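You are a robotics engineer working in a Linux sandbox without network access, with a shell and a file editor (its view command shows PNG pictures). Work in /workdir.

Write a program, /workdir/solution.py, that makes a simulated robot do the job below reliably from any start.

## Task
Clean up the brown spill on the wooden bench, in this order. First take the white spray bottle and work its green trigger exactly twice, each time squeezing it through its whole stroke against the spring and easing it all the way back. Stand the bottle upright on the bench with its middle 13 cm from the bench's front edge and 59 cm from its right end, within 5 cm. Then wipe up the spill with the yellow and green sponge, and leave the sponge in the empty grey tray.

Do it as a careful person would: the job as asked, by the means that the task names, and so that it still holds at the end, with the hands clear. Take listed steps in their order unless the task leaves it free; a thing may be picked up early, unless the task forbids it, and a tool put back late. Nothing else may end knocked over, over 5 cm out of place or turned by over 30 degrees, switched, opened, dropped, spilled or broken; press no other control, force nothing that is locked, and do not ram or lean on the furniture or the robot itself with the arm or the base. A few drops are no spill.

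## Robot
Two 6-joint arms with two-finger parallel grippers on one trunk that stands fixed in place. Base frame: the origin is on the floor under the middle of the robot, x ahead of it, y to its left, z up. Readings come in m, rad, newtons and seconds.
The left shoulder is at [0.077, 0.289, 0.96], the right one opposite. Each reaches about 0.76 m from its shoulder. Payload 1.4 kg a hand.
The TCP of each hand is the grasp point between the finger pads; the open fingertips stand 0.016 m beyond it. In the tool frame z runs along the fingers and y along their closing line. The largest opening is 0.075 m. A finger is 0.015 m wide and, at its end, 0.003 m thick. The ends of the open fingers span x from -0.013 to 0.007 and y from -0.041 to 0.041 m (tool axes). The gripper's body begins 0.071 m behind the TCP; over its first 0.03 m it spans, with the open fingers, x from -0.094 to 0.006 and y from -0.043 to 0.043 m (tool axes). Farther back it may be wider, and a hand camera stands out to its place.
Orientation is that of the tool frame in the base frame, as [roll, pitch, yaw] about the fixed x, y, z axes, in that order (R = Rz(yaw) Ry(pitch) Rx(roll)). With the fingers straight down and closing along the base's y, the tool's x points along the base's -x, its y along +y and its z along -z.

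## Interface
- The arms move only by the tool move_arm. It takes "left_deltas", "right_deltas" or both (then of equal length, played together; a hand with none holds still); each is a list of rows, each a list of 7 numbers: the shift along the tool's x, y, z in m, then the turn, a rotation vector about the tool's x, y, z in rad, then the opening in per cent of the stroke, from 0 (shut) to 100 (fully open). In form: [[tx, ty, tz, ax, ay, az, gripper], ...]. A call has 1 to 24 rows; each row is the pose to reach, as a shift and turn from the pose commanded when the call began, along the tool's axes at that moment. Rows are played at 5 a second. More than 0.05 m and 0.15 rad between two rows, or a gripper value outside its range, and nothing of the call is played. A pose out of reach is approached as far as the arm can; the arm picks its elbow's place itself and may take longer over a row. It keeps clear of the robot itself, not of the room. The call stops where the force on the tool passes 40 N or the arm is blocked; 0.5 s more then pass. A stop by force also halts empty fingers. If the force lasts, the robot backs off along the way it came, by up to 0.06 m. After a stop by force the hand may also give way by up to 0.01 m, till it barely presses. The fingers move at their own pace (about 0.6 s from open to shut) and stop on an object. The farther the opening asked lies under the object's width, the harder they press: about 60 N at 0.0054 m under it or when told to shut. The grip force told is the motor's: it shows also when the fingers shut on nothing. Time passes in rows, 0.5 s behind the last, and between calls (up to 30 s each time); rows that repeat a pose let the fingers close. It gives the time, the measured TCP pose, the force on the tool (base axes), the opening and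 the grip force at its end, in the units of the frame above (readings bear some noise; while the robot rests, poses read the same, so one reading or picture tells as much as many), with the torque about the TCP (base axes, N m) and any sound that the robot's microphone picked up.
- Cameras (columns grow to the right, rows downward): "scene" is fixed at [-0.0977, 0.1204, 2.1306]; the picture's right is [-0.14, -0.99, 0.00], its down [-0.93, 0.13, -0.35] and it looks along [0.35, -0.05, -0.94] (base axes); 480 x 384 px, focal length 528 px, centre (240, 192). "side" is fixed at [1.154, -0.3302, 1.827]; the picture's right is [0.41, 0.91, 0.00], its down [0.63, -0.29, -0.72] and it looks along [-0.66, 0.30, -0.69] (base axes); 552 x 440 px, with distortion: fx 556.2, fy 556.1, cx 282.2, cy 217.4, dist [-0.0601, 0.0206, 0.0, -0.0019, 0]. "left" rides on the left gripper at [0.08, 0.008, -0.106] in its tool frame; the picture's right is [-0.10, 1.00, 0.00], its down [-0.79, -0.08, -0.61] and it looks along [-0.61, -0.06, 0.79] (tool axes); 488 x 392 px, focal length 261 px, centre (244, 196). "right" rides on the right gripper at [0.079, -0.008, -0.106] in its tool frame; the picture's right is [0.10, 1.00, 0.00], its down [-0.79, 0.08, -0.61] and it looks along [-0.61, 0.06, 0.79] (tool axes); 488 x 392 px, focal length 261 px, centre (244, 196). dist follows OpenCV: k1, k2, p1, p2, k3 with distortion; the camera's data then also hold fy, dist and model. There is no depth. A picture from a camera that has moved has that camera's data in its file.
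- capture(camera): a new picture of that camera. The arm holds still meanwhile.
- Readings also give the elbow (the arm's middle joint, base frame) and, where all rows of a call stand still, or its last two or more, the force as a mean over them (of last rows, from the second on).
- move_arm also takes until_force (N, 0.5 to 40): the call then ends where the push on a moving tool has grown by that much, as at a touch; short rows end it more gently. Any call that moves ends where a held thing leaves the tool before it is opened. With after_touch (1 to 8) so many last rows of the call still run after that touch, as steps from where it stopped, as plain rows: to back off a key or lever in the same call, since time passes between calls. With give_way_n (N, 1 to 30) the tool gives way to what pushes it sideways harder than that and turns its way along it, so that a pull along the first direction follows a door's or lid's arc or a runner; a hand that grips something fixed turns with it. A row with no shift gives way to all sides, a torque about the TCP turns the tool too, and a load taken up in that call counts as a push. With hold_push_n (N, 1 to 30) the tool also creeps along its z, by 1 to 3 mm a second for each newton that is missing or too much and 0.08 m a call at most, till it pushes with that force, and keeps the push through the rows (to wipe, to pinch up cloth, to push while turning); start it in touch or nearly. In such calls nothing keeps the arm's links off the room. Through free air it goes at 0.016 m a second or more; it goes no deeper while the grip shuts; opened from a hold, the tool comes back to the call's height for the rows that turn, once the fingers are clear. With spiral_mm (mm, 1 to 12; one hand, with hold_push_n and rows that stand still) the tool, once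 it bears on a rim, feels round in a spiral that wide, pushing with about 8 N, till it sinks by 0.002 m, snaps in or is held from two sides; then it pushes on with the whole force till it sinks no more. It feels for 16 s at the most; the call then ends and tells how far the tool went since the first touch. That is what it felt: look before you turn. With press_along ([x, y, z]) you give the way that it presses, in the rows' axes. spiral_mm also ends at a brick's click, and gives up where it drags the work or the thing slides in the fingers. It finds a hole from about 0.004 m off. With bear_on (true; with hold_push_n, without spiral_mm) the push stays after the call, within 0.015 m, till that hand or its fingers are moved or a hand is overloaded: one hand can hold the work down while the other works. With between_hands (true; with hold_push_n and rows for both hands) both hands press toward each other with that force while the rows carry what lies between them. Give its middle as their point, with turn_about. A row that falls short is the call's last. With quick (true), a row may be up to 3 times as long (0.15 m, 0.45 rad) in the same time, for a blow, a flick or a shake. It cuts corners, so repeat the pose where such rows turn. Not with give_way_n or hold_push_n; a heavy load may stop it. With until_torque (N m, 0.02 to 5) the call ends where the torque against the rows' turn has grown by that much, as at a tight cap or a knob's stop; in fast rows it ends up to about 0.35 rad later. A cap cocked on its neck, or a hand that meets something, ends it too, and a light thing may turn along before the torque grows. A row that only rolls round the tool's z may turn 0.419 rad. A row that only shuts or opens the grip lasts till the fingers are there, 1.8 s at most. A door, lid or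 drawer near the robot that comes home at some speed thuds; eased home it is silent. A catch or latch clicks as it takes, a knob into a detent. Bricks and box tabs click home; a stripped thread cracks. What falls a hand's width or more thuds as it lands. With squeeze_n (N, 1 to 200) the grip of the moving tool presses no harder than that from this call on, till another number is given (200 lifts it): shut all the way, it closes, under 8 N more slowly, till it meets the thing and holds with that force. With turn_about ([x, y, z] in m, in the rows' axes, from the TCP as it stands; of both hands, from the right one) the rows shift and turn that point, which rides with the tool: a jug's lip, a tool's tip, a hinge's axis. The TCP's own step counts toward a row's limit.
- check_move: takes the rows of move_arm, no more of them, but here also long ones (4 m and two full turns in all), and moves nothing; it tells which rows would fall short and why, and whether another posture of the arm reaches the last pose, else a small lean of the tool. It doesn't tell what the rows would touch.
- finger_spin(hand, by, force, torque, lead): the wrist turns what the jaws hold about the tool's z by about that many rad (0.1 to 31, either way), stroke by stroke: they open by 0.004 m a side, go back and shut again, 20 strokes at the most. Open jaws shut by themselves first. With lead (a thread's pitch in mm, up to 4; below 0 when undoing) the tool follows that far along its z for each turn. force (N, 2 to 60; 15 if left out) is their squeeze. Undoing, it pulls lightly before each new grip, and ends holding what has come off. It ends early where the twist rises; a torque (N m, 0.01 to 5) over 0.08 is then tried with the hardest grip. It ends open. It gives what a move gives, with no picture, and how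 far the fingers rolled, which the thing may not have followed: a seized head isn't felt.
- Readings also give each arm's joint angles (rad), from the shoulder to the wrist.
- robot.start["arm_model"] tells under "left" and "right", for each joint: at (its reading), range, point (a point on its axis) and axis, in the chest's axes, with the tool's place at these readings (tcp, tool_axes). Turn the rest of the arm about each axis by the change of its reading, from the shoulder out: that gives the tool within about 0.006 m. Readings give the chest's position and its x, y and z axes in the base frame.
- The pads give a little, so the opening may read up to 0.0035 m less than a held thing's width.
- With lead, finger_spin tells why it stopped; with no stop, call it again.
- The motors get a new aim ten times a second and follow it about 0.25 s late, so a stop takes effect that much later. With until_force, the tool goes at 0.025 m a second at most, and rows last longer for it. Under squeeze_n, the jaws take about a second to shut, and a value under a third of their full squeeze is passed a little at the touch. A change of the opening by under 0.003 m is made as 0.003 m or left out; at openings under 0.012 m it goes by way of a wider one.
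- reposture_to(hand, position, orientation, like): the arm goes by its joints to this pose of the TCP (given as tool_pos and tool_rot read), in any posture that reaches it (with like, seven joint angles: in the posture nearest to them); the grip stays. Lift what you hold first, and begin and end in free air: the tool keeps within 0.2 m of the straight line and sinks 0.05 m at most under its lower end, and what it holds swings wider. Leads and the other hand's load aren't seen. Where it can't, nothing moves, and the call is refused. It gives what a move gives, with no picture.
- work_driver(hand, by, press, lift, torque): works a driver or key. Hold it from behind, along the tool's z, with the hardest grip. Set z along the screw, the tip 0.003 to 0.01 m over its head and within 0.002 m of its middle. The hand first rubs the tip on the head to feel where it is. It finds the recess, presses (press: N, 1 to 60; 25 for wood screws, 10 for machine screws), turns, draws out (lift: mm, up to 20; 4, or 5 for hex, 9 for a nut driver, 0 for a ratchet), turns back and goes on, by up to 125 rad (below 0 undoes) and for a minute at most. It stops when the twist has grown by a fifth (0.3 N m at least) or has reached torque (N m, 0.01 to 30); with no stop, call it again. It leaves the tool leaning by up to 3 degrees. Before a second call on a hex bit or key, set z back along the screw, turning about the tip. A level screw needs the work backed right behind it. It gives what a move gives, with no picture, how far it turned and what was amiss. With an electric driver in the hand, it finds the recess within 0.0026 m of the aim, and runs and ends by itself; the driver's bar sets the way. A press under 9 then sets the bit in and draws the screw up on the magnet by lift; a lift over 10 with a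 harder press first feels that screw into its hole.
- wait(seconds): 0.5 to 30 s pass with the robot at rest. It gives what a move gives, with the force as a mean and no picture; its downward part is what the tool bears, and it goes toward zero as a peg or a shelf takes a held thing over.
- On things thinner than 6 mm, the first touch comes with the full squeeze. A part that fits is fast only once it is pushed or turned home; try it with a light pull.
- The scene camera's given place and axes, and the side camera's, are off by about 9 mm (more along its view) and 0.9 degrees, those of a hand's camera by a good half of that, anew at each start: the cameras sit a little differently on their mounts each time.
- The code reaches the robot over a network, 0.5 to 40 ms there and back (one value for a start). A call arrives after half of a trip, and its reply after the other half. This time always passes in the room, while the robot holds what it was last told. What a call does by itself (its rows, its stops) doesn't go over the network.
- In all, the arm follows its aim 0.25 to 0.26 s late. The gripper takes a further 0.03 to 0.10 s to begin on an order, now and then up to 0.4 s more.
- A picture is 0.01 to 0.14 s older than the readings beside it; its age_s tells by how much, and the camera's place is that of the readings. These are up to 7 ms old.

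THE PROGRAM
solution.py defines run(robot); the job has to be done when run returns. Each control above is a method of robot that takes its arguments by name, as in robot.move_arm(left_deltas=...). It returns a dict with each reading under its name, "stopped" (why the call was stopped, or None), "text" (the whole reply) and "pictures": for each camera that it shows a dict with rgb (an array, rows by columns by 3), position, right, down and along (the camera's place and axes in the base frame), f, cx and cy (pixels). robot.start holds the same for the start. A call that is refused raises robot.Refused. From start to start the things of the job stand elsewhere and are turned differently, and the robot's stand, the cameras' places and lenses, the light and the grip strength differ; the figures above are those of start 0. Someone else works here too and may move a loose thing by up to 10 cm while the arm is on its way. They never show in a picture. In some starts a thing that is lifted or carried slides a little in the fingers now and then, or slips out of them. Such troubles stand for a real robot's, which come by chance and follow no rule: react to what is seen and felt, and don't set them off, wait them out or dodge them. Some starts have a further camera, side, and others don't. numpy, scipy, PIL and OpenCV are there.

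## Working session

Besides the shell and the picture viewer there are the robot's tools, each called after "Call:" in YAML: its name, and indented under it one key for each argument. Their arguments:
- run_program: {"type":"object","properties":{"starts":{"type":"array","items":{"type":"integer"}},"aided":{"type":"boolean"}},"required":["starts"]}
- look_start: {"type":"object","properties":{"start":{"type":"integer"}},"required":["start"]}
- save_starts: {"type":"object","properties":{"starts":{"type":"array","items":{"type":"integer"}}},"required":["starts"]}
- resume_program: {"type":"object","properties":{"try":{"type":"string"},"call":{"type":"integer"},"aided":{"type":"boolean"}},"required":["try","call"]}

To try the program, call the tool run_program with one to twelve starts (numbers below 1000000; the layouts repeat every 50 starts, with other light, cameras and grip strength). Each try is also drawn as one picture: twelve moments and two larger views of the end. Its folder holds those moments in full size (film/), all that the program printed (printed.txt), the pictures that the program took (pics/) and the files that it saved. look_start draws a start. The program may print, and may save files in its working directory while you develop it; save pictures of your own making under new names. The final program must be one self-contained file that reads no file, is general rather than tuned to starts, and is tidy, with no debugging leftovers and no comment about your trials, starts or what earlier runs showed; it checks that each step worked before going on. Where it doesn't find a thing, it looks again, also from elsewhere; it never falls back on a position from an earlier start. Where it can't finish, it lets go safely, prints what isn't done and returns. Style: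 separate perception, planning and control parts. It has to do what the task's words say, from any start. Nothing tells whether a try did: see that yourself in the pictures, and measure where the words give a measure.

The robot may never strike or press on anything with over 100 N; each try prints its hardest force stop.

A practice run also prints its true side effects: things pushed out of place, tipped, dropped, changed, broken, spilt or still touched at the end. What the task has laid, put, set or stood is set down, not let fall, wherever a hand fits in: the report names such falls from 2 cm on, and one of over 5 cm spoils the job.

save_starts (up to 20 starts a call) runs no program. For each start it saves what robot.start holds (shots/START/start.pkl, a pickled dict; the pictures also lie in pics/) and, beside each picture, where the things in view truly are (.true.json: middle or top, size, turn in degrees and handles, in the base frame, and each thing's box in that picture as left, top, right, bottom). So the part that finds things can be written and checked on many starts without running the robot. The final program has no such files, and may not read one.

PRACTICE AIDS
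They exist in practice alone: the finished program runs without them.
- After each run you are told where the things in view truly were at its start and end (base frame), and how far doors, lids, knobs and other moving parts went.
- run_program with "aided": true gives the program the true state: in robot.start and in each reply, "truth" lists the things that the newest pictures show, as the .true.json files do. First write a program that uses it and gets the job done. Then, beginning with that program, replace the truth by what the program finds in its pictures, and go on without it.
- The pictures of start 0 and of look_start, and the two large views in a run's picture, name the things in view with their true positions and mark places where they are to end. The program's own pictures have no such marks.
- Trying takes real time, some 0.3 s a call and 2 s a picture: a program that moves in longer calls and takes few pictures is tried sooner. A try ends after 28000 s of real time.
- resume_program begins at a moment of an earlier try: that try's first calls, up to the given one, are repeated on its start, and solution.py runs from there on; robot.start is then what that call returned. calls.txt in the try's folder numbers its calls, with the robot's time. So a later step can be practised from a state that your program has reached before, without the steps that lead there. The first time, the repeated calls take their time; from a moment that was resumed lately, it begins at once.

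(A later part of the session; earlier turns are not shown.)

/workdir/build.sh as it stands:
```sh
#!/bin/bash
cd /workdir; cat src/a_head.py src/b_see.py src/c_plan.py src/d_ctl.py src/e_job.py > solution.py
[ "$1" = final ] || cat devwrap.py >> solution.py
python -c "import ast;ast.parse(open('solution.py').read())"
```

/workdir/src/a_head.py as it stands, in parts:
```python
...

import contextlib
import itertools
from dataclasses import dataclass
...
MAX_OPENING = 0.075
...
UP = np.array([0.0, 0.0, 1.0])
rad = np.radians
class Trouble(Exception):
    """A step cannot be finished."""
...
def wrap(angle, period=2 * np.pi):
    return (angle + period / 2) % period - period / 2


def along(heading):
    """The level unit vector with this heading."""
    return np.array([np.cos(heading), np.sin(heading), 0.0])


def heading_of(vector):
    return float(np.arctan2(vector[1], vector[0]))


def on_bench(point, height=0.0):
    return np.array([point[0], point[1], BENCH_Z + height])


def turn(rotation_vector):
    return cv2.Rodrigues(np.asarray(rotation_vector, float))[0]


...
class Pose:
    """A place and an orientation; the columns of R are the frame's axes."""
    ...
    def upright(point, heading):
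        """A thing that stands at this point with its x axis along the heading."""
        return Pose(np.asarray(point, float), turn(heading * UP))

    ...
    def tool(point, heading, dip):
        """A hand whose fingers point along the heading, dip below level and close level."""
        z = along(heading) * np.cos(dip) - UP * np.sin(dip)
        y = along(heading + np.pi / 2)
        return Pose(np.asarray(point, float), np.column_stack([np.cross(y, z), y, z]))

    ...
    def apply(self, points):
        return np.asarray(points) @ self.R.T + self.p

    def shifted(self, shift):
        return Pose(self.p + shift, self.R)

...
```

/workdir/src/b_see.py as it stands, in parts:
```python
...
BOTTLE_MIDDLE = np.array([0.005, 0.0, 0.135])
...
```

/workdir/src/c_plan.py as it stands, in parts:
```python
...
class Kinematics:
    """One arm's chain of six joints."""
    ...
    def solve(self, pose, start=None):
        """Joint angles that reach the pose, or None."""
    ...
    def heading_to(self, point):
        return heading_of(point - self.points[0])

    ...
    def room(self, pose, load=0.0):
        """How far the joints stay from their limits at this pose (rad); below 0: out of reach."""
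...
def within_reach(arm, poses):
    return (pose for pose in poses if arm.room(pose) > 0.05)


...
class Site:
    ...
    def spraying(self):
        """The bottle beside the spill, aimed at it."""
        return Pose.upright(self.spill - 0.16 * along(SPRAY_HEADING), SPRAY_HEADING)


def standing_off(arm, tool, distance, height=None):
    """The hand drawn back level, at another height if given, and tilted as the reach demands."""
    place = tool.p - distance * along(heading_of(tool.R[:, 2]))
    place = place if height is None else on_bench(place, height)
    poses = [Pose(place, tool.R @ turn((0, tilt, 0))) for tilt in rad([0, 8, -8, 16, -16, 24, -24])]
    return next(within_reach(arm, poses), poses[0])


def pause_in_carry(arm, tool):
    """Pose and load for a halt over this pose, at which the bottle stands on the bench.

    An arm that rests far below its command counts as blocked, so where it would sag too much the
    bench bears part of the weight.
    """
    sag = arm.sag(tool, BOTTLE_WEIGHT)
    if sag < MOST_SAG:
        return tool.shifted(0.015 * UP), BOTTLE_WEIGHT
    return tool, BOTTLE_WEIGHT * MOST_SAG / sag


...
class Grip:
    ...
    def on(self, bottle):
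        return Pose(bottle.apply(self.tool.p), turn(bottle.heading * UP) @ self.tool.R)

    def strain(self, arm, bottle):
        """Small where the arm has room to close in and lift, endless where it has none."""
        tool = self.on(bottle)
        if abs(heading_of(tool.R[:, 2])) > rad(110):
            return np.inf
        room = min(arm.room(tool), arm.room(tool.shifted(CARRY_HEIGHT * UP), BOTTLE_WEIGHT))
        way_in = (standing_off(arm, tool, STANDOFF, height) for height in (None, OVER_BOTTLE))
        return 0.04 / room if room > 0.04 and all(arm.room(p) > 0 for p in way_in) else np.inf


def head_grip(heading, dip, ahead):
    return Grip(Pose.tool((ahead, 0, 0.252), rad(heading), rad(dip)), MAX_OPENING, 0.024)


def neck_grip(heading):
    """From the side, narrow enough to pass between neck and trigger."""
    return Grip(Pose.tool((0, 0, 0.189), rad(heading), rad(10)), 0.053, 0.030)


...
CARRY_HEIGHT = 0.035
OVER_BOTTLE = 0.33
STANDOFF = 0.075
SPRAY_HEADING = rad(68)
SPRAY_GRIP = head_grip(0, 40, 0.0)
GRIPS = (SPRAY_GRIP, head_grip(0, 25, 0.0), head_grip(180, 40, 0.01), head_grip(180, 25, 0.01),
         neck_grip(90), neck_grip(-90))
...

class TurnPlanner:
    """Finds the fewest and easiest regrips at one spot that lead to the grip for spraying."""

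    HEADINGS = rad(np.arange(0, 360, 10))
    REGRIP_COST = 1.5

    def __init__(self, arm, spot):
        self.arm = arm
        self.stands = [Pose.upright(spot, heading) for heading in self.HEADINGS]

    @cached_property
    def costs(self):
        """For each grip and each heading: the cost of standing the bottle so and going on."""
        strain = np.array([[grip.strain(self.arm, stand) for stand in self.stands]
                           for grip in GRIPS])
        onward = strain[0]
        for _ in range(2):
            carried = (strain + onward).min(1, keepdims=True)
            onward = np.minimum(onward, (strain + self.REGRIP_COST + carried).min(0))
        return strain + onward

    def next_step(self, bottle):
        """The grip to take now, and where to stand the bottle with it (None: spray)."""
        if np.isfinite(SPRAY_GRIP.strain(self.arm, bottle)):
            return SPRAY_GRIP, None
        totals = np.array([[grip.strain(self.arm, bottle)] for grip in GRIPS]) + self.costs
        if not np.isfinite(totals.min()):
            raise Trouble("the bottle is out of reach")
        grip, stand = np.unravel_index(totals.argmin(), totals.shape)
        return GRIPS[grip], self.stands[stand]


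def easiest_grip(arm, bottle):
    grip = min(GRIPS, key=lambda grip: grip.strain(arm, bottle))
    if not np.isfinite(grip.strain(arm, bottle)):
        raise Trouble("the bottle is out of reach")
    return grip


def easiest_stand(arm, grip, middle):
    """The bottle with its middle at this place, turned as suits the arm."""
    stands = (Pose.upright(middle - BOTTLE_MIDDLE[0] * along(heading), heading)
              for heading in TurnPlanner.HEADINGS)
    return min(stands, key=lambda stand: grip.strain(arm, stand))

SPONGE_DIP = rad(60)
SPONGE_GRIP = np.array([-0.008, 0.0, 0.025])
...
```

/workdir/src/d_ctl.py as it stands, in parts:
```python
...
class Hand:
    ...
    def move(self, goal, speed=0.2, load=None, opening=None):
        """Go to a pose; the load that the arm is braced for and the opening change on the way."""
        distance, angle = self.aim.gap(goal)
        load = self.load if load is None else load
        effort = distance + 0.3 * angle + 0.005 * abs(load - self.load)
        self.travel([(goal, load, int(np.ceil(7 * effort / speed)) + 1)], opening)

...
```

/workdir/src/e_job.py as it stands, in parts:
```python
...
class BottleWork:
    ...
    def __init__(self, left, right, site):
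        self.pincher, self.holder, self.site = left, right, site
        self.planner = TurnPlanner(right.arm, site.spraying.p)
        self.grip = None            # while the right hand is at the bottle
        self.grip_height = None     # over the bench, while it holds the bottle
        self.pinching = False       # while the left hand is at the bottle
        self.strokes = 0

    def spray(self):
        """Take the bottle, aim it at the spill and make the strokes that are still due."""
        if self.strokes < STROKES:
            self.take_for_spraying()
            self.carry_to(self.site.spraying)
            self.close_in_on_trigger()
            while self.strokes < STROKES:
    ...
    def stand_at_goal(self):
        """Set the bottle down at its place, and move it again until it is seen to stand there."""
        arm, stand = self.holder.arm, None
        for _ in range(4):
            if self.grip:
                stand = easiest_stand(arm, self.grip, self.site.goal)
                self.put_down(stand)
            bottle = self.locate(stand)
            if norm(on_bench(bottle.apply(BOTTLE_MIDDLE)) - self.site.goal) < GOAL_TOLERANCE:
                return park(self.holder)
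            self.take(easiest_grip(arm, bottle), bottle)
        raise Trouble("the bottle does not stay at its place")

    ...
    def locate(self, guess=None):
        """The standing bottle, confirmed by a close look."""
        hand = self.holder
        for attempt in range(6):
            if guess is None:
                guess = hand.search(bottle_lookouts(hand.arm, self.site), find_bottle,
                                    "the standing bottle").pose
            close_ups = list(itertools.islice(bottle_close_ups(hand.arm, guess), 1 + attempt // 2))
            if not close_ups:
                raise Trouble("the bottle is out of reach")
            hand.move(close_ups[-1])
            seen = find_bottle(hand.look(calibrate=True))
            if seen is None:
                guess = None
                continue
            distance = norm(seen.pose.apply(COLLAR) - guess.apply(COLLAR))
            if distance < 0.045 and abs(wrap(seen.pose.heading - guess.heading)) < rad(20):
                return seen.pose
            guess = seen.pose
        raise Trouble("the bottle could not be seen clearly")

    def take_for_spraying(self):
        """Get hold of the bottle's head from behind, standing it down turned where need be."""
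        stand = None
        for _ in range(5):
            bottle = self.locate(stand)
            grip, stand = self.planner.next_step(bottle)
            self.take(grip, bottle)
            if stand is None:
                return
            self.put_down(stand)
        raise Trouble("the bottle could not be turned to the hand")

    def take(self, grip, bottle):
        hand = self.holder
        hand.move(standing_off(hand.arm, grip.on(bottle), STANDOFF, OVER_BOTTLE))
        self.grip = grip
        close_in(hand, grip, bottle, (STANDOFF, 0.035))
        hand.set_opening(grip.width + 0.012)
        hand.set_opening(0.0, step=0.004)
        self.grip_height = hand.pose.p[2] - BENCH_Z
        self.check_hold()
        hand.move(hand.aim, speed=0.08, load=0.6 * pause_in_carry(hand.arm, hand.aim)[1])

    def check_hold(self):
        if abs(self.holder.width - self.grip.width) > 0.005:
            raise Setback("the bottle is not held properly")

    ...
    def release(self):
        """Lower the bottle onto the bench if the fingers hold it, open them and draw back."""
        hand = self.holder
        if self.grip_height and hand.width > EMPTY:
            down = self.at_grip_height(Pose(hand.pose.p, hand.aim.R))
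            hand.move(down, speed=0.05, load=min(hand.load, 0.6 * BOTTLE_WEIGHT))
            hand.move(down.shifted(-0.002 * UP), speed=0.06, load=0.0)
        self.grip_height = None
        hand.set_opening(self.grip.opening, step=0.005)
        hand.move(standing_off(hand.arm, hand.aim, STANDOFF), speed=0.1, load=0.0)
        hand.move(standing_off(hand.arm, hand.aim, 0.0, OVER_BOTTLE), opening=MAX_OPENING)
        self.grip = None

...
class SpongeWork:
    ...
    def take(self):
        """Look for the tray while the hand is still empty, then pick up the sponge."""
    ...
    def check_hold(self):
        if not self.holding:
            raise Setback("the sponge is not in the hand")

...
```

```bash
cd /workdir && cat > ed.py <<'EOF'
def sub(path, old, new, count=1):
    s=open(path).read()
    assert s.count(old)>=1, (path, old[:60])
    assert count!=1 or s.count(old)==1, (path,'multiple',old[:60])
    open(path,'w').write(s.replace(old,new))
def between(path, first, last, new):
    s=open(path).read(); a=s.index(first); b=s.index(last,a)
    open(path,'w').write(s[:a]+new+s[b:])
EOF
python - <<'EOF'
from ed import *
sub('src/c_plan.py','return next(within_reach(arm, poses), poses[0])','return next(within_reach(arm, poses), None) or max(poses, key=arm.room)')
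sub('src/c_plan.py','''        return 0.04 / room if room > 0.04 and all(arm.room(p) > 0 for p in way_in) else np.inf
''','''        return 0.04 / room if room > 0.04 and all(arm.room(p) > 0.05 for p in way_in) else np.inf
''')
sub('src/c_plan.py','rad(10)), 0.053, 0.030)','rad(10)), 0.053, 0.031)')
between('src/c_plan.py','class TurnPlanner:','SPONGE_DIP = ','''HEADINGS = rad(np.arange(0, 360, 10))


def stands_at(middle):
    """The bottle with its middle at this place, at each of the headings."""
    return [Pose.upright(middle - BOTTLE_MIDDLE[0] * along(heading), heading)
            for heading in HEADINGS]


def safe_strains(arm, grip, stands):
    """The strain at each stand, allowing for the bottle to end up turned a little."""
    strain = np.array([grip.strain(arm, stand) for stand in stands])
    near = np.mean([np.roll(strain, shift) for shift in (-1, 0, 1)], axis=0)
    return near + sum(0.3 * np.isinf(np.roll(strain, shift)) for shift in (-2, 2))


class TurnPlanner:
    """Finds the fewest and easiest regrips at one spot that lead to the grip for spraying."""

    REGRIP_COST = 2.0

    def __init__(self, arm, spot):
        self.arm, self.stands = arm, stands_at(spot)

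    @cached_property
    def costs(self):
        """For each grip and each stand: the cost of standing the bottle so and going on."""
        strain = np.array([safe_strains(self.arm, grip, self.stands) for grip in GRIPS])
        onward = strain[GRIPS.index(SPRAY_GRIP)]
        for _ in range(2):
            carried = (strain + onward).min(1, keepdims=True)
            onward = np.minimum(onward, (strain + self.REGRIP_COST + carried).min(0))
        return dict(zip(GRIPS, strain + onward))

    def next_step(self, bottle, grips):
        """Which of these grips to take now, and where to stand the bottle (None: spray)."""
        if SPRAY_GRIP in grips and np.isfinite(SPRAY_GRIP.strain(self.arm, bottle)):
            return SPRAY_GRIP, None
        grip = cheapest(grips, lambda grip: grip.strain(self.arm, bottle) + self.costs[grip].min())
        return grip, self.stands[self.costs[grip].argmin()]


def cheapest(grips, cost):
    costs = [cost(grip) for grip in grips]
    if not np.isfinite(costs).any():
        raise Trouble("the bottle is out of reach")
    return grips[np.argmin(costs)]


def easiest_stand(arm, grip, middle):
    """The bottle with its middle at this place, turned as suits the arm."""
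    stands = stands_at(middle)
    return stands[safe_strains(arm, grip, stands).argmin()]


''')
sub('src/a_head.py','import contextlib\n','import collections\nimport contextlib\n')
sub('src/e_job.py','''        self.strokes = 0

''','''        self.strokes = 0
        self.failures = collections.Counter()       # of each grip, since one last took hold

    @property
    def promising_grips(self):
        return [grip for grip in GRIPS if self.failures[grip] < 2]

''')
sub('src/e_job.py','''            self.take(easiest_grip(arm, bottle), bottle)
''','''            self.take(cheapest(self.promising_grips, lambda grip: grip.strain(arm, bottle)), bottle)
''')
sub('src/e_job.py','self.planner.next_step(bottle)','self.planner.next_step(bottle, self.promising_grips)')
sub('src/e_job.py','''        hand = self.holder
        hand.move(standing_off(hand.arm, grip.on(bottle), STANDOFF, OVER_BOTTLE))
''','''        hand = self.holder
        self.failures[grip] += 1
        hand.move(standing_off(hand.arm, grip.on(bottle), STANDOFF, OVER_BOTTLE))
''')
sub('src/e_job.py','''        self.check_hold()
        hand.move(hand.aim, speed=0.08, load=0.6''','''        self.check_hold()
        self.failures.clear()
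        hand.move(hand.aim, speed=0.08, load=0.6''')
EOF
./build.sh; cat > t15.py <<'EOF'
from lib import *
st=pickle.load(open('shots/0/start.pkl','rb'))
chest=Pose(np.array(st["chest position"]),np.array(st["chest axes"]).T)
R=Kinematics(st['arm_model']['right'],chest)
for bx in (0.45,0.5,0.55):
    for by in (0,0.05,0.1):
        spill=on_bench((bx+0.02,by-0.06))
        P=TurnPlanner(R,spill-0.16*along(SPRAY_HEADING))
        goal=on_bench((bx,by-0.3))
        print(bx,by,[(int(np.degrees(HEADINGS[P.costs[g].argmin()])),round(float(P.costs[g].min()),1)) for g in GRIPS], 'goal',[(int(np.degrees(easiest_stand(R,g,goal).heading)),round(float(safe_strains(R,g,stands_at(goal)).min()),1)) for g in GRIPS])
EOF
time python t15.py
```

```text
0.45 0 [(350, 0.1), (350, 0.1), (0, inf), (0, inf), (0, inf), (59, 0.9)] goal [(-19, 0.0), (-30, 0.1), (160, 0.0), (150, 0.1), (-120, 0.1), (59, 0.1)]
0.45 0.05 [(0, 0.1), (0, 0.1), (0, inf), (0, inf), (0, inf), (70, 0.8)] goal [(-10, 0.0), (-19, 0.1), (170, 0.0), (160, 0.1), (-120, 0.1), (59, 0.1)]
0.45 0.1 [(10, 0.1), (0, 0.1), (250, 3.9), (250, 3.9), (340, 1.0), (70, 0.9)] goal [(-10, 0.0), (-10, 0.1), (170, 0.0), (170, 0.1), (-109, 0.1), (70, 0.1)]
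0.5 0 [(350, 0.1), (350, 0.1), (0, inf), (0, inf), (0, inf), (59, 0.8)] goal [(-10, 0.0), (-19, 0.0), (170, 0.0), (160, 0.0), (-120, 0.1), (59, 0.1)]
0.5 0.05 [(0, 0.1), (0, 0.1), (250, 3.3), (150, 3.4), (330, 0.9), (70, 0.5)] goal [(-10, 0.0), (-10, 0.0), (170, 0.0), (170, 0.0), (-109, 0.1), (70, 0.1)]
0.5 0.1 [(10, 0.1), (10, 0.1), (0, inf), (0, inf), (0, inf), (70, 0.8)] goal [(0, 0.0), (-10, 0.0), (180, 0.0), (170, 0.0), (-109, 0.1), (70, 0.1)]
0.55 0 [(10, 0.1), (0, 0.1), (239, 3.3), (140, 3.3), (320, 0.8), (59, 0.5)] goal [(0, 0.0), (-10, 0.0), (180, 0.0), (170, 0.0), (-120, 0.1), (59, 0.1)]
0.55 0.05 [(10, 0.1), (10, 0.1), (239, 3.7), (150, 3.7), (330, 0.9), (59, 0.8)] goal [(0, 0.0), (-10, 0.0), (180, 0.0), (170, 0.0), (-109, 0.1), (70, 0.1)]
0.55 0.1 [(20, 0.1), (10, 0.1), (0, inf), (0, inf), (0, inf), (70, 0.8)] goal [(10, 0.0), (0, 0.0), (-170, 0.0), (180, 0.0), (-109, 0.1), (70, 0.1)]
real	0m44.986s
user	0m45.098s
sys	0m0.044s
```

```bash
cd /workdir && cat > t11.py <<'EOF'
from lib import *
st=pickle.load(open('shots/0/start.pkl','rb'))
chest=Pose(np.array(st["chest position"]),np.array(st["chest axes"]).T)
R=Kinematics(st['arm_model']['right'],chest); L=Kinematics(st['arm_model']['left'],chest)
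def table(arm,grips,spots):
  for spot in spots:
    print(spot)
    for name,g,off in grips:
        s=''
        for h in range(-120,121,10):
            b=Pose.upright(on_bench(spot),rad(h-off)); t=g.on(b)
            a=min(arm.room(t.shifted(CARRY_HEIGHT*UP),7.5),arm.room(t))
            s+=' .' if a<0.04 else ' s' if arm.room(standing_off(arm,t,0.075))<0.05 else ' o' if arm.room(standing_off(arm,t,0.075,0.33))<0.05 else ' #'
        print(f'{name:8}',s)
print(' '*8,''.join(f'{abs(h)//10:2d}' for h in range(-120,121,10)))
G=[('h40',head_grip(0,40,0),0),('h25',head_grip(0,25,0),0),('n10',neck_grip(90),90)]
table(R,G,[(0.41,-0.21),(0.41,-0.11),(0.46,-0.16),(0.51,-0.21),(0.51,-0.11),(0.45,-0.3),(0.55,-0.3)])
b=Pose.upright(on_bench((0.46,-0.16)),0)
for h in (-60,-50,-40,80,90,100):
    t=SPRAY_GRIP.on(Pose.upright(b.p,rad(h))); print(h,R.solve(t),R.solve(standing_off(R,t,0.075)),R.solve(standing_off(R,t,0.075,0.33)))
print(R.limits)
EOF
python t11.py
```

```text
         121110 9 8 7 6 5 4 3 2 1 0 1 2 3 4 5 6 7 8 9101112
(0.41, -0.21)
h40       . . . . . . o o # # # # # # # # # # # # o o . . .
h25       . . . . . . . o # # # # # # # # # # # # o . . . .
n10       . . . . . . . . # # # # # # # # # # # . . . . . .
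(0.41, -0.11)
h40       . . . . . . . . o # # # # # # # # # # # # o o . .
h25       . . . . . . . . o # # # # # # # # # # # # o o . .
n10       . . . . . . . . . # # # # # # # # # # # # . . . .
(0.46, -0.16)
h40       . . . . . . . o # # # # # # # # # # # # # o . . .
h25       . . . . . . . o # # # # # # # # # # # # # o . . .
n10       . . . . . . . . # # # # # # # # # # # # . . . . .
(0.51, -0.21)
h40       . . . . . . o # # # # # # # # # # # # # o . . . .
h25       . . . . . . o # # # # # # # # # # # # # o . . . .
n10       . . . . . . . # # # # # # # # # # # # . . . . . .
(0.51, -0.11)
h40       . . . . . . . . o # # # # # # # # # # # # o . . .
h25       . . . . . . . . o # # # # # # # # # # # # o . . .
n10       . . . . . . . . o # # # # # # # # # # # . . . . .
(0.45, -0.3)
h40       . . . . . o # # # # # # # # # # # # # o . . . . .
h25       . . . . . o # # # # # # # # # # # # # o . . . . .
n10       . . . . . o # # # # # # # # # # # # . . . . . . .
(0.55, -0.3)
h40       . . . . . s # # # # # # # # # # # # # s . . . . .
h25       . . . . . s # # # # # # # # # # # # # s . . . . .
n10       . . . . . . # # # # # # # # # # # # . . . . . . .
-60 [0.5729 0.6007 1.1756 1.4235 2.442  1.6469] [0.595  0.6078 1.0518 1.5166 2.0233 1.6499] None
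-50 [0.5713 0.4578 1.3968 1.137  2.4339 1.3744] [0.7596 0.5167 1.3066 1.391  2.4412 1.6658] None
-40 [0.5617 0.3348 1.5841 0.8727 2.3881 1.1068] [0.7575 0.3308 1.5745 1.0999 2.4355 1.3923] [0.7575 0.3516 1.2351 1.4184 2.4355 1.3922]
80 [ 0.1108  0.3509  1.5599  0.9075  0.7448 -1.143 ] [-0.0843  0.3558  1.5396  1.1394  0.703  -1.4313] [-0.0843  0.3806  1.194   1.4603  0.703  -1.4313]
90 [ 0.1024  0.4768  1.3678  1.176   0.7043 -1.4126] [-0.0845  0.5444  1.265   1.4327  0.7024 -1.7021] None
100 [ 0.1018  0.6223  1.1418  1.4641  0.7013 -1.6839] None None
[[-2.5831 -1.5359  0.0349 -1.5359  0.0349 -2.0595]
 [ 3.0194  2.0595  3.0543  1.5359  3.1067  2.0595]]
```

```bash
cd /workdir && python - <<'EOF'
from ed import *
between('src/c_plan.py','def standing_off(','def pause_in_carry','''def nearest_in_reach(arm, poses):
    """The first of these poses that leaves the arm room, or else the one that leaves it most."""
    return next(within_reach(arm, poses), None) or max(poses, key=arm.room)


def standing_off(arm, tool, distance):
    """The hand drawn back level, and tilted as far as the reach demands."""
    place = tool.p - distance * along(heading_of(tool.R[:, 2]))
    tilts = rad([0, 8, -8, 16, -16, 24, -24])
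    return nearest_in_reach(arm, [Pose(place, tool.R @ turn((0, tilt, 0))) for tilt in tilts])


def overhead(arm, tool):
    """The hand raised over the bottle's top, and turned as far as the reach demands."""
    inward = np.sign(wrap(arm.heading_to(tool.p) - heading_of(tool.R[:, 2]))) * UP
    choices = itertools.product(rad([0, 15, 30]), rad([0, 10, -10, -20]))
    return nearest_in_reach(arm, [Pose(on_bench(tool.p, OVER_BOTTLE),
                                       turn(swing * inward) @ tool.R @ turn((0, tilt, 0)))
                                  for swing, tilt in choices])


''')
sub('src/c_plan.py','''        way_in = (standing_off(arm, tool, STANDOFF, height) for height in (None, OVER_BOTTLE))
        return 0.04 / room if room > 0.04 and all(arm.room(p) > 0.05 for p in way_in) else np.inf
''','''        if room < 0.04:
            return np.inf
        ready = standing_off(arm, tool, STANDOFF)
        return 0.04 / room if min(arm.room(ready), arm.room(overhead(arm, ready))) > 0.05 else np.inf
''')
between('src/c_plan.py','def safe_strains(','class TurnPlanner','''def with_margin(strains):
    """The strains over all headings, allowing for the bottle to end up turned a little."""
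    near = np.mean([np.roll(strains, shift, -1) for shift in (-1, 0, 1)], axis=0)
    return near + sum(0.3 * np.isinf(np.roll(strains, shift, -1)) for shift in (-2, 2))


''')
between('src/c_plan.py','        strain = np.array([safe_strains','        return dict(zip','''        strain = np.array([[grip.strain(self.arm, stand) for stand in self.stands]
                           for grip in GRIPS])
        retaking = with_margin(strain)
        onward = retaking[GRIPS.index(SPRAY_GRIP)]
        for _ in range(2):
            carried = (strain + onward).min(1, keepdims=True)
            onward = np.minimum(onward, (retaking + self.REGRIP_COST + carried).min(0))
''')
sub('src/c_plan.py','stands[safe_strains(arm, grip, stands).argmin()]','stands[with_margin([grip.strain(arm, stand) for stand in stands]).argmin()]')
sub('src/e_job.py','hand.move(standing_off(hand.arm, grip.on(bottle), STANDOFF, OVER_BOTTLE))','hand.move(overhead(hand.arm, standing_off(hand.arm, grip.on(bottle), STANDOFF)))')
sub('src/e_job.py','hand.move(standing_off(hand.arm, hand.aim, 0.0, OVER_BOTTLE), opening=MAX_OPENING)','hand.move(overhead(hand.arm, hand.aim), opening=MAX_OPENING)')
EOF
./build.sh; sed -i "s/, 'goal'.*$/)/" t15.py; time python t15.py; python t14.py;  python -c "
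from lib import *
t=Pose.tool((0,0,0),0,rad(40)); print((t.R@turn((0,0.1,0)))[:,2], t.R[:,2])"
```

```text
0.45 0 [(340, 0.1), (340, 0.1), (250, 2.4), (130, 2.5), (320, 0.2), (59, 0.2)]
0.45 0.05 [(350, 0.1), (350, 0.1), (140, 2.4), (140, 2.4), (330, 0.2), (70, 0.2)]
0.45 0.1 [(0, 0.1), (0, 0.1), (150, 2.4), (150, 2.4), (340, 0.2), (80, 0.2)]
0.5 0 [(350, 0.1), (340, 0.1), (250, 2.4), (130, 2.4), (320, 0.2), (59, 0.2)]
0.5 0.05 [(0, 0.1), (350, 0.1), (140, 2.3), (140, 2.4), (330, 0.2), (70, 0.2)]
0.5 0.1 [(10, 0.1), (0, 0.1), (140, 2.4), (140, 2.4), (340, 0.2), (70, 0.2)]
0.55 0 [(0, 0.1), (350, 0.1), (130, 2.3), (130, 2.3), (330, 0.3), (59, 0.1)]
0.55 0.05 [(20, 0.1), (0, 0.1), (140, 2.3), (140, 2.4), (330, 0.2), (59, 0.2)]
0.55 0.1 [(20, 0.1), (10, 0.1), (140, 2.4), (140, 2.3), (340, 0.2), (70, 0.1)]
(0.36, -0.25) 222222222...SSSSSSSSSSSSSSS...222222
(0.4, -0.2) 222222222444SSSSSSSSSSSSSSSS55522222
(0.42, -0.18) 222222222444SSSSSSSSSSSSSSSS55522222
(0.4, -0.1) 22222222224444SSSSSSSSSSSSSSS5555222
(0.5, -0.25) 222222444444SSSSSSSSSSSSSSS555522222
(0.5, -0.1) 22222222444444SSSSSSSSSSSSSS55555222
(0.6, -0.2) 33322244444444SSSSSSSSSSS55555553223
(0.62, -0.05) 333333344444444411SSSSSS155555555533
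(0.68, -0.1) 333333444444444441111111555555555533
(0.68, -0.3) 3333344444444411SSSSS115555555553333
(0.72, -0.2) 333334444444444411111115555555555533
13.030465126037598
[ 0.698   0.     -0.7161] [ 0.766   0.     -0.6428]
real	0m11.126s
user	0m11.285s
sys	0m0.032s
```

Call:
run_program:
  starts: [0,2,6,7,10,11,12,13,14,15,16,17]
  aided: true

```text
start 0: the program ran to its end; ended at 272 s after 145 calls; force stops 0; side effects: none; picture: runs/022_start0/film.png
truly, at the start (base frame, m): spray bottle trigger middle [0.394, -0.169, 0.945], turned to -0.0 degrees (shut 0.0, open 20.0); spray bottle middle [0.403, -0.133, 0.855], turned 75.0 degrees; bench front strip top [0.45, 0.05, 0.72], turned -90.0 degrees; sponge middle [0.386, 0.132, 0.736]; fittings tray middle [0.397, 0.394, 0.742], turned -121.0 degrees
truly, at the end (base frame, m): spray bottle trigger middle [0.464, -0.267, 0.945], turned to -0.0 degrees (shut 0.0, open 20.0); spray bottle middle [0.43, -0.255, 0.855], turned 161.0 degrees; bench front strip top [0.45, 0.05, 0.72], turned -90.0 degrees; sponge middle [0.397, 0.391, 0.74]; fittings tray middle [0.397, 0.394, 0.742], turned -121.0 degrees
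truly, parts that move: spray bottle trigger turns from 0 (shut) to 20 (open) degrees: -0 at the start, -0 to 20 on the way, -0 at the end; screwdriver reverse button slides from 0 (shut) to 3 (open) mm: -0 at the start, -0 to -0 on the way, -0 at the end; screwdriver forward button slides from 0 (shut) to 3 (open) mm: -0 at the start, -0 to -0 on the way, -0 at the end; screwdriver bit holder turns from 0 (shut) to 360 (open) degrees: 0 at the start, 0 to 0 on the way, 0 at the end
The job is done.

start 2: the program ran to its end; ended at 269 s after 139 calls; force stops 0; side effects: none; picture: runs/022_start2/film.png
truly, at the start (base frame, m): spray bottle trigger middle [0.441, -0.16, 0.945], turned to -0.0 degrees (shut 0.0, open 20.0); spray bottle middle [0.431, -0.124, 0.855], turned 106.0 degrees; bench front strip top [0.5, 0.1, 0.72], turned -90.0 degrees; sponge middle [0.409, 0.168, 0.736]; fittings tray middle [0.505, 0.352, 0.742], turned -43.0 degrees
truly, at the end (base frame, m): spray bottle trigger middle [0.517, -0.21, 0.945], turned to -0.0 degrees (shut 0.0, open 20.0); spray bottle middle [0.481, -0.21, 0.855], turned -180.0 degrees; bench front strip top [0.5, 0.1, 0.72], turned -90.0 degrees; sponge middle [0.502, 0.356, 0.74]; fittings tray middle [0.505, 0.352, 0.742], turned -43.0 degrees
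truly, parts that move: spray bottle trigger turns from 0 (shut) to 20 (open) degrees: -0 at the start, -0 to 20 on the way, -0 at the end; screwdriver reverse button slides from 0 (shut) to 3 (open) mm: -0 at the start, -0 to -0 on the way, -0 at the end; screwdriver forward button slides from 0 (shut) to 3 (open) mm: -0 at the start, -0 to -0 on the way, -0 at the end; screwdriver bit holder turns from 0 (shut) to 360 (open) degrees: 0 at the start, 0 to 0 on the way, 0 at the end
The job is done.

start 6: the program ran to its end; ended at 278 s after 144 calls; force stops 0; side effects: none; picture: runs/022_start6/film.png
truly, at the start (base frame, m): spray bottle trigger middle [0.509, -0.151, 0.945], turned to -0.0 degrees (shut 0.0, open 20.0); spray bottle middle [0.507, -0.115, 0.855], turned 93.0 degrees; bench front strip top [0.55, 0.05, 0.72], turned -90.0 degrees; sponge middle [0.563, 0.111, 0.736]; fittings tray middle [0.615, 0.383, 0.742], turned -31.0 degrees
truly, at the end (base frame, m): spray bottle trigger middle [0.579, -0.255, 0.945], turned to -0.0 degrees (shut 0.0, open 20.0); spray bottle middle [0.542, -0.255, 0.855], turned 179.0 degrees; bench front strip top [0.55, 0.05, 0.72], turned -90.0 degrees; sponge middle [0.611, 0.389, 0.74]; fittings tray middle [0.615, 0.383, 0.742], turned -31.0 degrees; screwdriver reverse button middle [0.757, 0.408, 0.763], slid to -0.0 (shut 0.0, open 0.003); screwdriver forward button middle [0.754, 0.43, 0.763], slid to -0.0 (shut 0.0, open 0.003); cordless screwdriver middle [0.761, 0.386, 0.741], turned 8.0 degrees; screwdriver battery middle [0.771, 0.31, 0.741], turned 8.0 degrees; hex key middle [0.99, 0.33, 0.722], turned -70.0 degrees; padded batten middle [0.85, 0.045, 0.743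], turned -91.0 degrees
truly, parts that move: spray bottle trigger turns from 0 (shut) to 20 (open) degrees: -0 at the start, -0 to 20 on the way, -0 at the end; screwdriver reverse button slides from 0 (shut) to 3 (open) mm: -0 at the start, -0 to -0 on the way, -0 at the end; screwdriver forward button slides from 0 (shut) to 3 (open) mm: -0 at the start, -0 to -0 on the way, -0 at the end; screwdriver bit holder turns from 0 (shut) to 360 (open) degrees: 0 at the start, 0 to 0 on the way, 0 at the end
Setback: the hand cannot reach [0.61 0.38 0.9 ].
Setback: the hand cannot reach [0.61 0.38 0.9 ].
Setback: the hand cannot reach [0.61 0.38 0.9 ].
Setback: the hand cannot reach [0.61 0.38 0.9 ].
Setback: the hand cannot reach [0.61 0.38 0.9 ].
Setback: the hand cannot reach [0.61 0.38 0.9 ].
Setback: the hand cannot reach [0.61 0.38 0.9 ].
Setback: the hand cannot reach [0.61 0.38 0.9 ].
Giving up: there were too many setbacks. Not done: leaving the sponge in the tray.

start 7: the program ran to its end; ended at 277 s after 145 calls; force stops 0; side effects: none; picture: runs/022_start7/film.png
truly, at the start (base frame, m): spray bottle trigger middle [0.446, -0.161, 0.945], turned to -0.0 degrees (shut 0.0, open 20.0); spray bottle middle [0.468, -0.132, 0.855], turned 52.0 degrees; bench front strip top [0.45, 0.05, 0.72], turned -90.0 degrees; sponge middle [0.386, 0.15, 0.736]; fittings tray middle [0.379, 0.283, 0.742], turned -92.0 degrees
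truly, at the end (base frame, m): spray bottle trigger middle [0.486, -0.259, 0.945], turned to -0.0 degrees (shut 0.0, open 20.0); spray bottle middle [0.45, -0.253, 0.855], turned 171.0 degrees; bench front strip top [0.45, 0.05, 0.72], turned -90.0 degrees; sponge middle [0.387, 0.281, 0.74]; fittings tray middle [0.379, 0.283, 0.742], turned -92.0 degrees
truly, parts that move: spray bottle trigger turns from 0 (shut) to 20 (open) degrees: -0 at the start, -0 to 20 on the way, -0 at the end; screwdriver reverse button slides from 0 (shut) to 3 (open) mm: -0 at the start, -0 to -0 on the way, -0 at the end; screwdriver forward button slides from 0 (shut) to 3 (open) mm: -0 at the start, -0 to -0 on the way, -0 at the end; screwdriver bit holder turns from 0 (shut) to 360 (open) degrees: 0 at the start, 0 to 0 on the way, 0 at the end
The job is done.

start 10: the program ran to its end; ended at 258 s after 138 calls; force stops 0; side effects: none; picture: runs/022_start10/film.png
truly, at the start (base frame, m): spray bottle trigger middle [0.448, -0.172, 0.945], turned to -0.0 degrees (shut 0.0, open 20.0); spray bottle middle [0.432, -0.139, 0.855], turned 116.0 degrees; bench front strip top [0.5, 0.05, 0.72], turned -90.0 degrees; sponge middle [0.493, 0.149, 0.736]; fittings tray middle [0.507, 0.343, 0.742], turned -58.0 degrees
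truly, at the end (base frame, m): spray bottle trigger middle [0.522, -0.265, 0.945], turned to -0.0 degrees (shut 0.0, open 20.0); spray bottle middle [0.485, -0.259, 0.855], turned 171.0 degrees; bench front strip top [0.5, 0.05, 0.72], turned -90.0 degrees; sponge middle [0.507, 0.346, 0.74]; fittings tray middle [0.507, 0.343, 0.742], turned -58.0 degrees
truly, parts that move: spray bottle trigger turns from 0 (shut) to 20 (open) degrees: -0 at the start, -0 to 20 on the way, -0 at the end; screwdriver reverse button slides from 0 (shut) to 3 (open) mm: -0 at the start, -0 to -0 on the way, -0 at the end; screwdriver forward button slides from 0 (shut) to 3 (open) mm: -0 at the start, -0 to -0 on the way, -0 at the end; screwdriver bit holder turns from 0 (shut) to 360 (open) degrees: 0 at the start, 0 to 0 on the way, 0 at the end
The job is done.

start 11: the program ran to its end; ended at 316 s after 214 calls; force stops 0; side effects: sponge was laid on the spill, not wiped over it; picture: runs/022_start11/film.png
truly, at the start (base frame, m): spray bottle trigger middle [0.565, -0.208, 0.945], turned to -0.0 degrees (shut 0.0, open 20.0); spray bottle middle [0.528, -0.206, 0.855], turned 177.0 degrees; bench front strip top [0.5, 0.0, 0.72], turned -90.0 degrees; sponge middle [0.451, 0.126, 0.736]; fittings tray middle [0.579, 0.27, 0.742], turned 10.0 degrees
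truly, at the end (base frame, m): spray bottle trigger middle [0.523, -0.311, 0.945], turned to -0.0 degrees (shut 0.0, open 20.0); spray bottle middle [0.487, -0.305, 0.855], turned 170.0 degrees; bench front strip top [0.5, 0.0, 0.72], turned -90.0 degrees; sponge middle [0.451, 0.126, 0.736]; fittings tray middle [0.579, 0.27, 0.742], turned 10.0 degrees; screwdriver battery middle [0.721, 0.26, 0.741], turned 8.0 degrees; cordless screwdriver middle [0.711, 0.336, 0.741], turned 8.0 degrees; screwdriver reverse button middle [0.707, 0.358, 0.763], slid to -0.0 (shut 0.0, open 0.003); screwdriver forward button middle [0.704, 0.38, 0.763], slid to -0.0 (shut 0.0, open 0.003); padded batten middle [0.8, -0.005, 0.743], turned -91.0 degrees
truly, parts that move: spray bottle trigger turns from 0 (shut) to 20 (open) degrees: -0 at the start, -0 to 20 on the way, -0 at the end; screwdriver reverse button slides from 0 (shut) to 3 (open) mm: -0 at the start, -0 to -0 on the way, -0 at the end; screwdriver forward button slides from 0 (shut) to 3 (open) mm: -0 at the start, -0 to -0 on the way, -0 at the end; screwdriver bit holder turns from 0 (shut) to 360 (open) degrees: 0 at the start, 0 to 0 on the way, 0 at the end
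Setback: the sponge is not where it was.
Setback: the sponge is not where it was.
Setback: the sponge is not where it was.
Setback: the sponge is not where it was.
Setback: the sponge is not where it was.
Setback: the sponge is not where it was.
Setback: the sponge is not where it was.
Setback: the sponge is not where it was.
Giving up: there were too many setbacks. Not done: wiping up the spill, leaving the sponge in the tray.

start 12: the program ran to its end; ended at 309 s after 162 calls; force stops 0; side effects: none; picture: runs/022_start12/film.png
truly, at the start (base frame, m): spray bottle trigger middle [0.41, -0.169, 0.945], turned to -0.0 degrees (shut 0.0, open 20.0); spray bottle middle [0.446, -0.163, 0.855], turned 9.0 degrees; bench front strip top [0.5, 0.05, 0.72], turned -90.0 degrees; sponge middle [0.477, 0.162, 0.736]; fittings tray middle [0.43, 0.346, 0.742], turned 24.0 degrees
truly, at the end (base frame, m): spray bottle trigger middle [0.532, -0.264, 0.945], turned to -0.0 degrees (shut 0.0, open 20.0); spray bottle middle [0.495, -0.259, 0.855], turned 171.0 degrees; bench front strip top [0.5, 0.05, 0.72], turned -90.0 degrees; sponge middle [0.415, 0.347, 0.74]; fittings tray middle [0.427, 0.345, 0.742], turned 25.0 degrees
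truly, parts that move: spray bottle trigger turns from 0 (shut) to 20 (open) degrees: -0 at the start, -0 to 20 on the way, -0 at the end; screwdriver bit holder turns from 0 (shut) to 360 (open) degrees: 0 at the start, 0 to 0 on the way, 0 at the end; screwdriver reverse button slides from 0 (shut) to 3 (open) mm: -0 at the start, -0 to -0 on the way, -0 at the end; screwdriver forward button slides from 0 (shut) to 3 (open) mm: -0 at the start, -0 to -0 on the way, -0 at the end
The job is done.

start 13: the program ran to its end; ended at 231 s after 127 calls; force stops 0; side effects: none; picture: runs/022_start13/film.png
truly, at the start (base frame, m): spray bottle trigger middle [0.531, -0.044, 0.945], turned to -0.0 degrees (shut 0.0, open 20.0); spray bottle middle [0.506, -0.07, 0.855], turned -134.0 degrees; bench front strip top [0.5, 0.1, 0.72], turned -90.0 degrees; sponge middle [0.553, 0.183, 0.736]; fittings tray middle [0.494, 0.307, 0.742], turned -100.0 degrees
truly, at the end (base frame, m): spray bottle trigger middle [0.528, -0.199, 0.945], turned to -0.0 degrees (shut 0.0, open 20.0); spray bottle middle [0.492, -0.206, 0.855], turned -170.0 degrees; bench front strip top [0.5, 0.1, 0.72], turned -90.0 degrees; sponge middle [0.504, 0.305, 0.74]; fittings tray middle [0.494, 0.307, 0.742], turned -100.0 degrees
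truly, parts that move: spray bottle trigger turns from 0 (shut) to 20 (open) degrees: -0 at the start, -0 to 20 on the way, -0 at the end; screwdriver reverse button slides from 0 (shut) to 3 (open) mm: -0 at the start, -0 to -0 on the way, -0 at the end; screwdriver forward button slides from 0 (shut) to 3 (open) mm: -0 at the start, -0 to -0 on the way, -0 at the end; screwdriver bit holder turns from 0 (shut) to 360 (open) degrees: 0 at the start, 0 to 0 on the way, 0 at the end
The job is done.

start 14: the program ran to its end; ended at 306 s after 160 calls; force stops 0; side effects: none; picture: runs/022_start14/film.png
truly, at the start (base frame, m): spray bottle trigger middle [0.42, -0.165, 0.945], turned to -0.0 degrees (shut 0.0, open 20.0); spray bottle middle [0.455, -0.153, 0.855], turned 20.0 degrees; bench front strip top [0.5, 0.05, 0.72], turned -90.0 degrees; sponge middle [0.449, 0.143, 0.736]; fittings tray middle [0.478, 0.36, 0.742], turned -34.0 degrees
truly, at the end (base frame, m): spray bottle trigger middle [0.515, -0.257, 0.945], turned to -0.0 degrees (shut 0.0, open 20.0); spray bottle middle [0.479, -0.251, 0.855], turned 170.0 degrees; bench front strip top [0.5, 0.05, 0.72], turned -90.0 degrees; sponge middle [0.475, 0.365, 0.74]; fittings tray middle [0.478, 0.36, 0.742], turned -34.0 degrees
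truly, parts that move: spray bottle trigger turns from 0 (shut) to 20 (open) degrees: -0 at the start, -0 to 20 on the way, -0 at the end; screwdriver reverse button slides from 0 (shut) to 3 (open) mm: -0 at the start, -0 to -0 on the way, -0 at the end; screwdriver forward button slides from 0 (shut) to 3 (open) mm: -0 at the start, -0 to -0 on the way, -0 at the end; screwdriver bit holder turns from 0 (shut) to 360 (open) degrees: 0 at the start, 0 to 0 on the way, 0 at the end
The job is done.

start 15: the program ran to its end; ended at 309 s after 168 calls; force stops 0; side effects: none; picture: runs/022_start15/film.png
truly, at the start (base frame, m): spray bottle trigger middle [0.422, -0.162, 0.945], turned to -0.0 degrees (shut 0.0, open 20.0); spray bottle middle [0.458, -0.166, 0.855], turned -6.0 degrees; bench front strip top [0.45, 0.0, 0.72], turned -90.0 degrees; sponge middle [0.506, 0.076, 0.736]; fittings tray middle [0.464, 0.335, 0.742], turned -88.0 degrees; screwdriver battery middle [0.671, 0.26, 0.741], turned 8.0 degrees
truly, at the end (base frame, m): spray bottle trigger middle [0.493, -0.312, 0.945], turned to -0.0 degrees (shut 0.0, open 20.0); spray bottle middle [0.457, -0.306, 0.855], turned 170.0 degrees; bench front strip top [0.45, 0.0, 0.72], turned -90.0 degrees; sponge middle [0.471, 0.334, 0.74]; fittings tray middle [0.464, 0.335, 0.742], turned -88.0 degrees
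truly, parts that move: spray bottle trigger turns from 0 (shut) to 20 (open) degrees: -0 at the start, -0 to 20 on the way, -0 at the end; left door release clip turns from 0 (shut) to 16 (open) degrees: -0 at the start, -0 to -0 on the way, -0 at the end; screwdriver reverse button slides from 0 (shut) to 3 (open) mm: -0 at the start, -0 to -0 on the way, -0 at the end; screwdriver forward button slides from 0 (shut) to 3 (open) mm: -0 at the start, -0 to -0 on the way, -0 at the end; screwdriver bit holder turns from 0 (shut) to 360 (open) degrees: 0 at the start, 0 to 0 on the way, 0 at the end
The job is done.

start 16: the program ran to its end; ended at 277 s after 149 calls; force stops 0; side effects: none; picture: runs/022_start16/film.png
truly, at the start (base frame, m): spray bottle trigger middle [0.52, -0.117, 0.945], turned to -0.0 degrees (shut 0.0, open 20.0); spray bottle middle [0.484, -0.126, 0.855], turned -167.0 degrees; bench front strip top [0.45, 0.05, 0.72], turned -90.0 degrees; sponge middle [0.401, 0.116, 0.736]; fittings tray middle [0.47, 0.378, 0.742], turned 144.0 degrees
truly, at the end (base frame, m): spray bottle trigger middle [0.465, -0.272, 0.945], turned to -0.0 degrees (shut 0.0, open 20.0); spray bottle middle [0.43, -0.26, 0.855], turned 161.0 degrees; bench front strip top [0.45, 0.05, 0.72], turned -90.0 degrees; sponge middle [0.471, 0.385, 0.74]; fittings tray middle [0.47, 0.378, 0.742], turned 144.0 degrees
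truly, parts that move: spray bottle trigger turns from 0 (shut) to 20 (open) degrees: -0 at the start, -0 to 20 on the way, -0 at the end; screwdriver reverse button slides from 0 (shut) to 3 (open) mm: -0 at the start, -0 to -0 on the way, -0 at the end; screwdriver forward button slides from 0 (shut) to 3 (open) mm: -0 at the start, -0 to -0 on the way, -0 at the end; screwdriver bit holder turns from 0 (shut) to 360 (open) degrees: 0 at the start, 0 to 0 on the way, 0 at the end
   #STOP 31
Setback: stopped in row 6 (right hand): the held thing left the tool.
The job is done.

start 17: the program ran to its end; ended at 236 s after 126 calls; force stops 0; side effects: none; picture: runs/022_start17/film.png
truly, at the start (base frame, m): spray bottle trigger middle [0.471, -0.161, 0.945], turned to -0.0 degrees (shut 0.0, open 20.0); spray bottle middle [0.435, -0.153, 0.855], turned 167.0 degrees; bench front strip top [0.5, 0.05, 0.72], turned -90.0 degrees; sponge middle [0.522, 0.162, 0.736]; fittings tray middle [0.486, 0.298, 0.742], turned 174.0 degrees
truly, at the end (base frame, m): spray bottle trigger middle [0.503, -0.265, 0.945], turned to -0.0 degrees (shut 0.0, open 20.0); spray bottle middle [0.467, -0.26, 0.855], turned 171.0 degrees; bench front strip top [0.5, 0.05, 0.72], turned -90.0 degrees; sponge middle [0.49, 0.297, 0.74]; fittings tray middle [0.492, 0.298, 0.742], turned 175.0 degrees
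truly, parts that move: spray bottle trigger turns from 0 (shut) to 20 (open) degrees: -0 at the start, -0 to 20 on the way, -0 at the end; screwdriver reverse button slides from 0 (shut) to 3 (open) mm: -0 at the start, -0 to -0 on the way, -0 at the end; screwdriver forward button slides from 0 (shut) to 3 (open) mm: -0 at the start, -0 to -0 on the way, -0 at the end; screwdriver bit holder turns from 0 (shut) to 360 (open) degrees: 0 at the start, 0 to 0 on the way, 0 at the end
The job is done.
```

```bash
cd /workdir && cat > t16.py <<'EOF'
from lib import *
for run in sys.argv[1:]:
    notes=pickle.load(open(run+'/notes.pkl','rb')); log=pickle.load(open(run+'/log.pkl','rb'))
    be=None
    for n,k,r in log:
        for t in r.get('truth') or []:
            if t['name']=='bench front strip': be=np.array(t.get('top') or t.get('centre'))
    cs=[o for i,n,a,o in notes if n=='find_corner' and o is not None]
    true_c=np.array([be[0]-0.13,be[1]-0.89,0.72]); goal=np.array([be[0],be[1]-0.3])
    i,o=[(i,o) for i,n,a,o in notes if n=='find_bottle' and o is not None][-1]
    P=Pose(o[1],o[2]); tb=None
    for n,k,r in log[:i+1]:
        for t in r.get('truth') or []:
            if t['name']=='spray bottle': tb=np.array(t['centre'])
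    used=cs[-1]+(cs[-2]-cs[-1])/3
    print(run[5:],'corner far/close',np.round(1000*(cs[-2]-true_c)[:2]),np.round(1000*(cs[-1]-true_c)[:2]),'true-goal',np.round(1000*(tb[:2]-goal)),'true-aimed',np.round(1000*(tb[:2]-goal-(used-true_c)[:2])),'seen-true',np.round(1000*(P.apply(BOTTLE_MIDDLE)-tb)),'head',np.round(1000*(P.apply((0.005,0,0.228))-tb)[:2]))
EOF
python t16.py runs/021_start{25,3,5,8,9} runs/022_*
```

```text
021_start25 corner far/close [ -2. -41.] [-27. -13.] true-goal [-24. -21.] true-aimed [-5.  2.] seen-true [13. -6.  0.] head [13. -4.]
021_start3 corner far/close [-4. -8.] [-10. -10.] true-goal [-22.  -5.] true-aimed [-14.   4.] seen-true [14. -4. -2.] head [13. -2.]
021_start5 corner far/close [  0. -12.] [-12.  -8.] true-goal [-17.  -6.] true-aimed [-9.  3.] seen-true [12.  5. -6.] head [10.  6.]
021_start8 corner far/close [ -2. -10.] [-26.  -2.] true-goal [-12. -15.] true-aimed [  6. -10.] seen-true [-8. -4.  8.] head [-7. -2.]
021_start9 corner far/close [ 2. -6.] [ 0. -2.] true-goal [-12.  -3.] true-aimed [-13.   0.] seen-true [ 7.  4. -4.] head [7. 6.]
022_start0 corner far/close [-2. -6.] [-2. -6.] true-goal [-20.  -5.] true-aimed [-18.   1.] seen-true [14.  2. -4.] head [12.  3.]
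022_start10 corner far/close [  4. -10.] [-6. -4.] true-goal [-15.  -9.] true-aimed [-12.  -3.] seen-true [10.  2. -4.] head [10.  4.]
022_start11 corner far/close [ 2. -6.] [ 0. -4.] true-goal [-13.  -5.] true-aimed [-14.  -1.] seen-true [10.  1. -3.] head [10.  3.]
022_start12 corner far/close [-2. -8.] [-2. -8.] true-goal [-5. -9.] true-aimed [-3. -1.] seen-true [11.  2. -5.] head [10.  3.]
022_start13 corner far/close [ 0. -2.] [ 6. -4.] true-goal [-8. -6.] true-aimed [-12.  -3.] seen-true [10.  5. -4.] head [9. 7.]
022_start14 corner far/close [-2. -8.] [-12.  -2.] true-goal [-21.  -1.] true-aimed [-12.   3.] seen-true [12. -1. -2.] head [11.  1.]
022_start15 corner far/close [8. 0.] [30. -8.] true-goal [ 7. -6.] true-aimed [-16.  -1.] seen-true [12.  9. -6.] head [11. 10.]
022_start16 corner far/close [  2. -12.] [ -8. -10.] true-goal [-20. -10.] true-aimed [-15.   1.] seen-true [10. -1.  1.] head [10.  1.]
022_start17 corner far/close [-10. -18.] [-22. -12.] true-goal [-33. -10.] true-aimed [-15.   4.] seen-true [12. -5.  1.] head [11. -2.]
022_start2 corner far/close [  0. -12.] [ -8. -10.] true-goal [-19. -10.] true-aimed [-14.   1.] seen-true [ 7. -0. -2.] head [7. 3.]
022_start6 corner far/close [ 2. -3.] [ 0. -7.] true-goal [-8. -5.] true-aimed [-9.  1.] seen-true [ 9.  5. -5.] head [8. 7.]
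022_start7 corner far/close [6. 2.] [ 8. -4.] true-goal [ 0. -3.] true-aimed [-7. -1.] seen-true [11.  4. -5.] head [10.  5.]
```

```bash
cd /workdir && python nv.py runs/022_start11 v/a.png 4 0.7 60 100 | cut -c1-150
```

```text
73 find_bottle [ 0.504 -0.303  0.945] h=-10 lean=1.4 o=0.91 e=11.9 pivot err [ 8.  4. -2.] dh=0 tilt=0
76 find_tray [0.575 0.276 0.733] h=-79 lean=1.8 o=0.94 e=143.7 err [-4.  6. -9.]
78 find_tray [0.584 0.273 0.746] h=-80 lean=0.7 o=0.95 e=168.7 err [5. 3. 4.]
80 find_sponge [0.449 0.136 0.731] h=20 lean=1.0 o=0.96 e=65.4 err [-2. 10. -5.]
82 find_sponge [0.45  0.136 0.74 ] h=19 lean=0.8 o=0.97 e=63.9 err [-1. 10.  4.]
84 find_sponge [0.449 0.135 0.745] h=19 lean=3.0 o=0.97 e=54.4 err [-2.  9.  9.]
87 find_sponge [0.48  0.142 0.71 ] h=-70 lean=4.2 o=0.90 e=47.6 err [ 29.  16. -26.]
92 find_tray [0.576 0.274 0.734] h=-80 lean=1.3 o=0.94 e=145.2 err [-3.  4. -8.]
94 find_tray [0.584 0.273 0.747] h=100 lean=1.3 o=0.95 e=178.0 err [5. 3. 5.]
96 find_sponge [0.45  0.135 0.731] h=19 lean=0.2 o=0.96 e=66.5 err [-1.  9. -5.]
98 find_sponge [0.45  0.135 0.74 ] h=19 lean=0.8 o=0.97 e=65.2 err [-1.  9.  4.]
```

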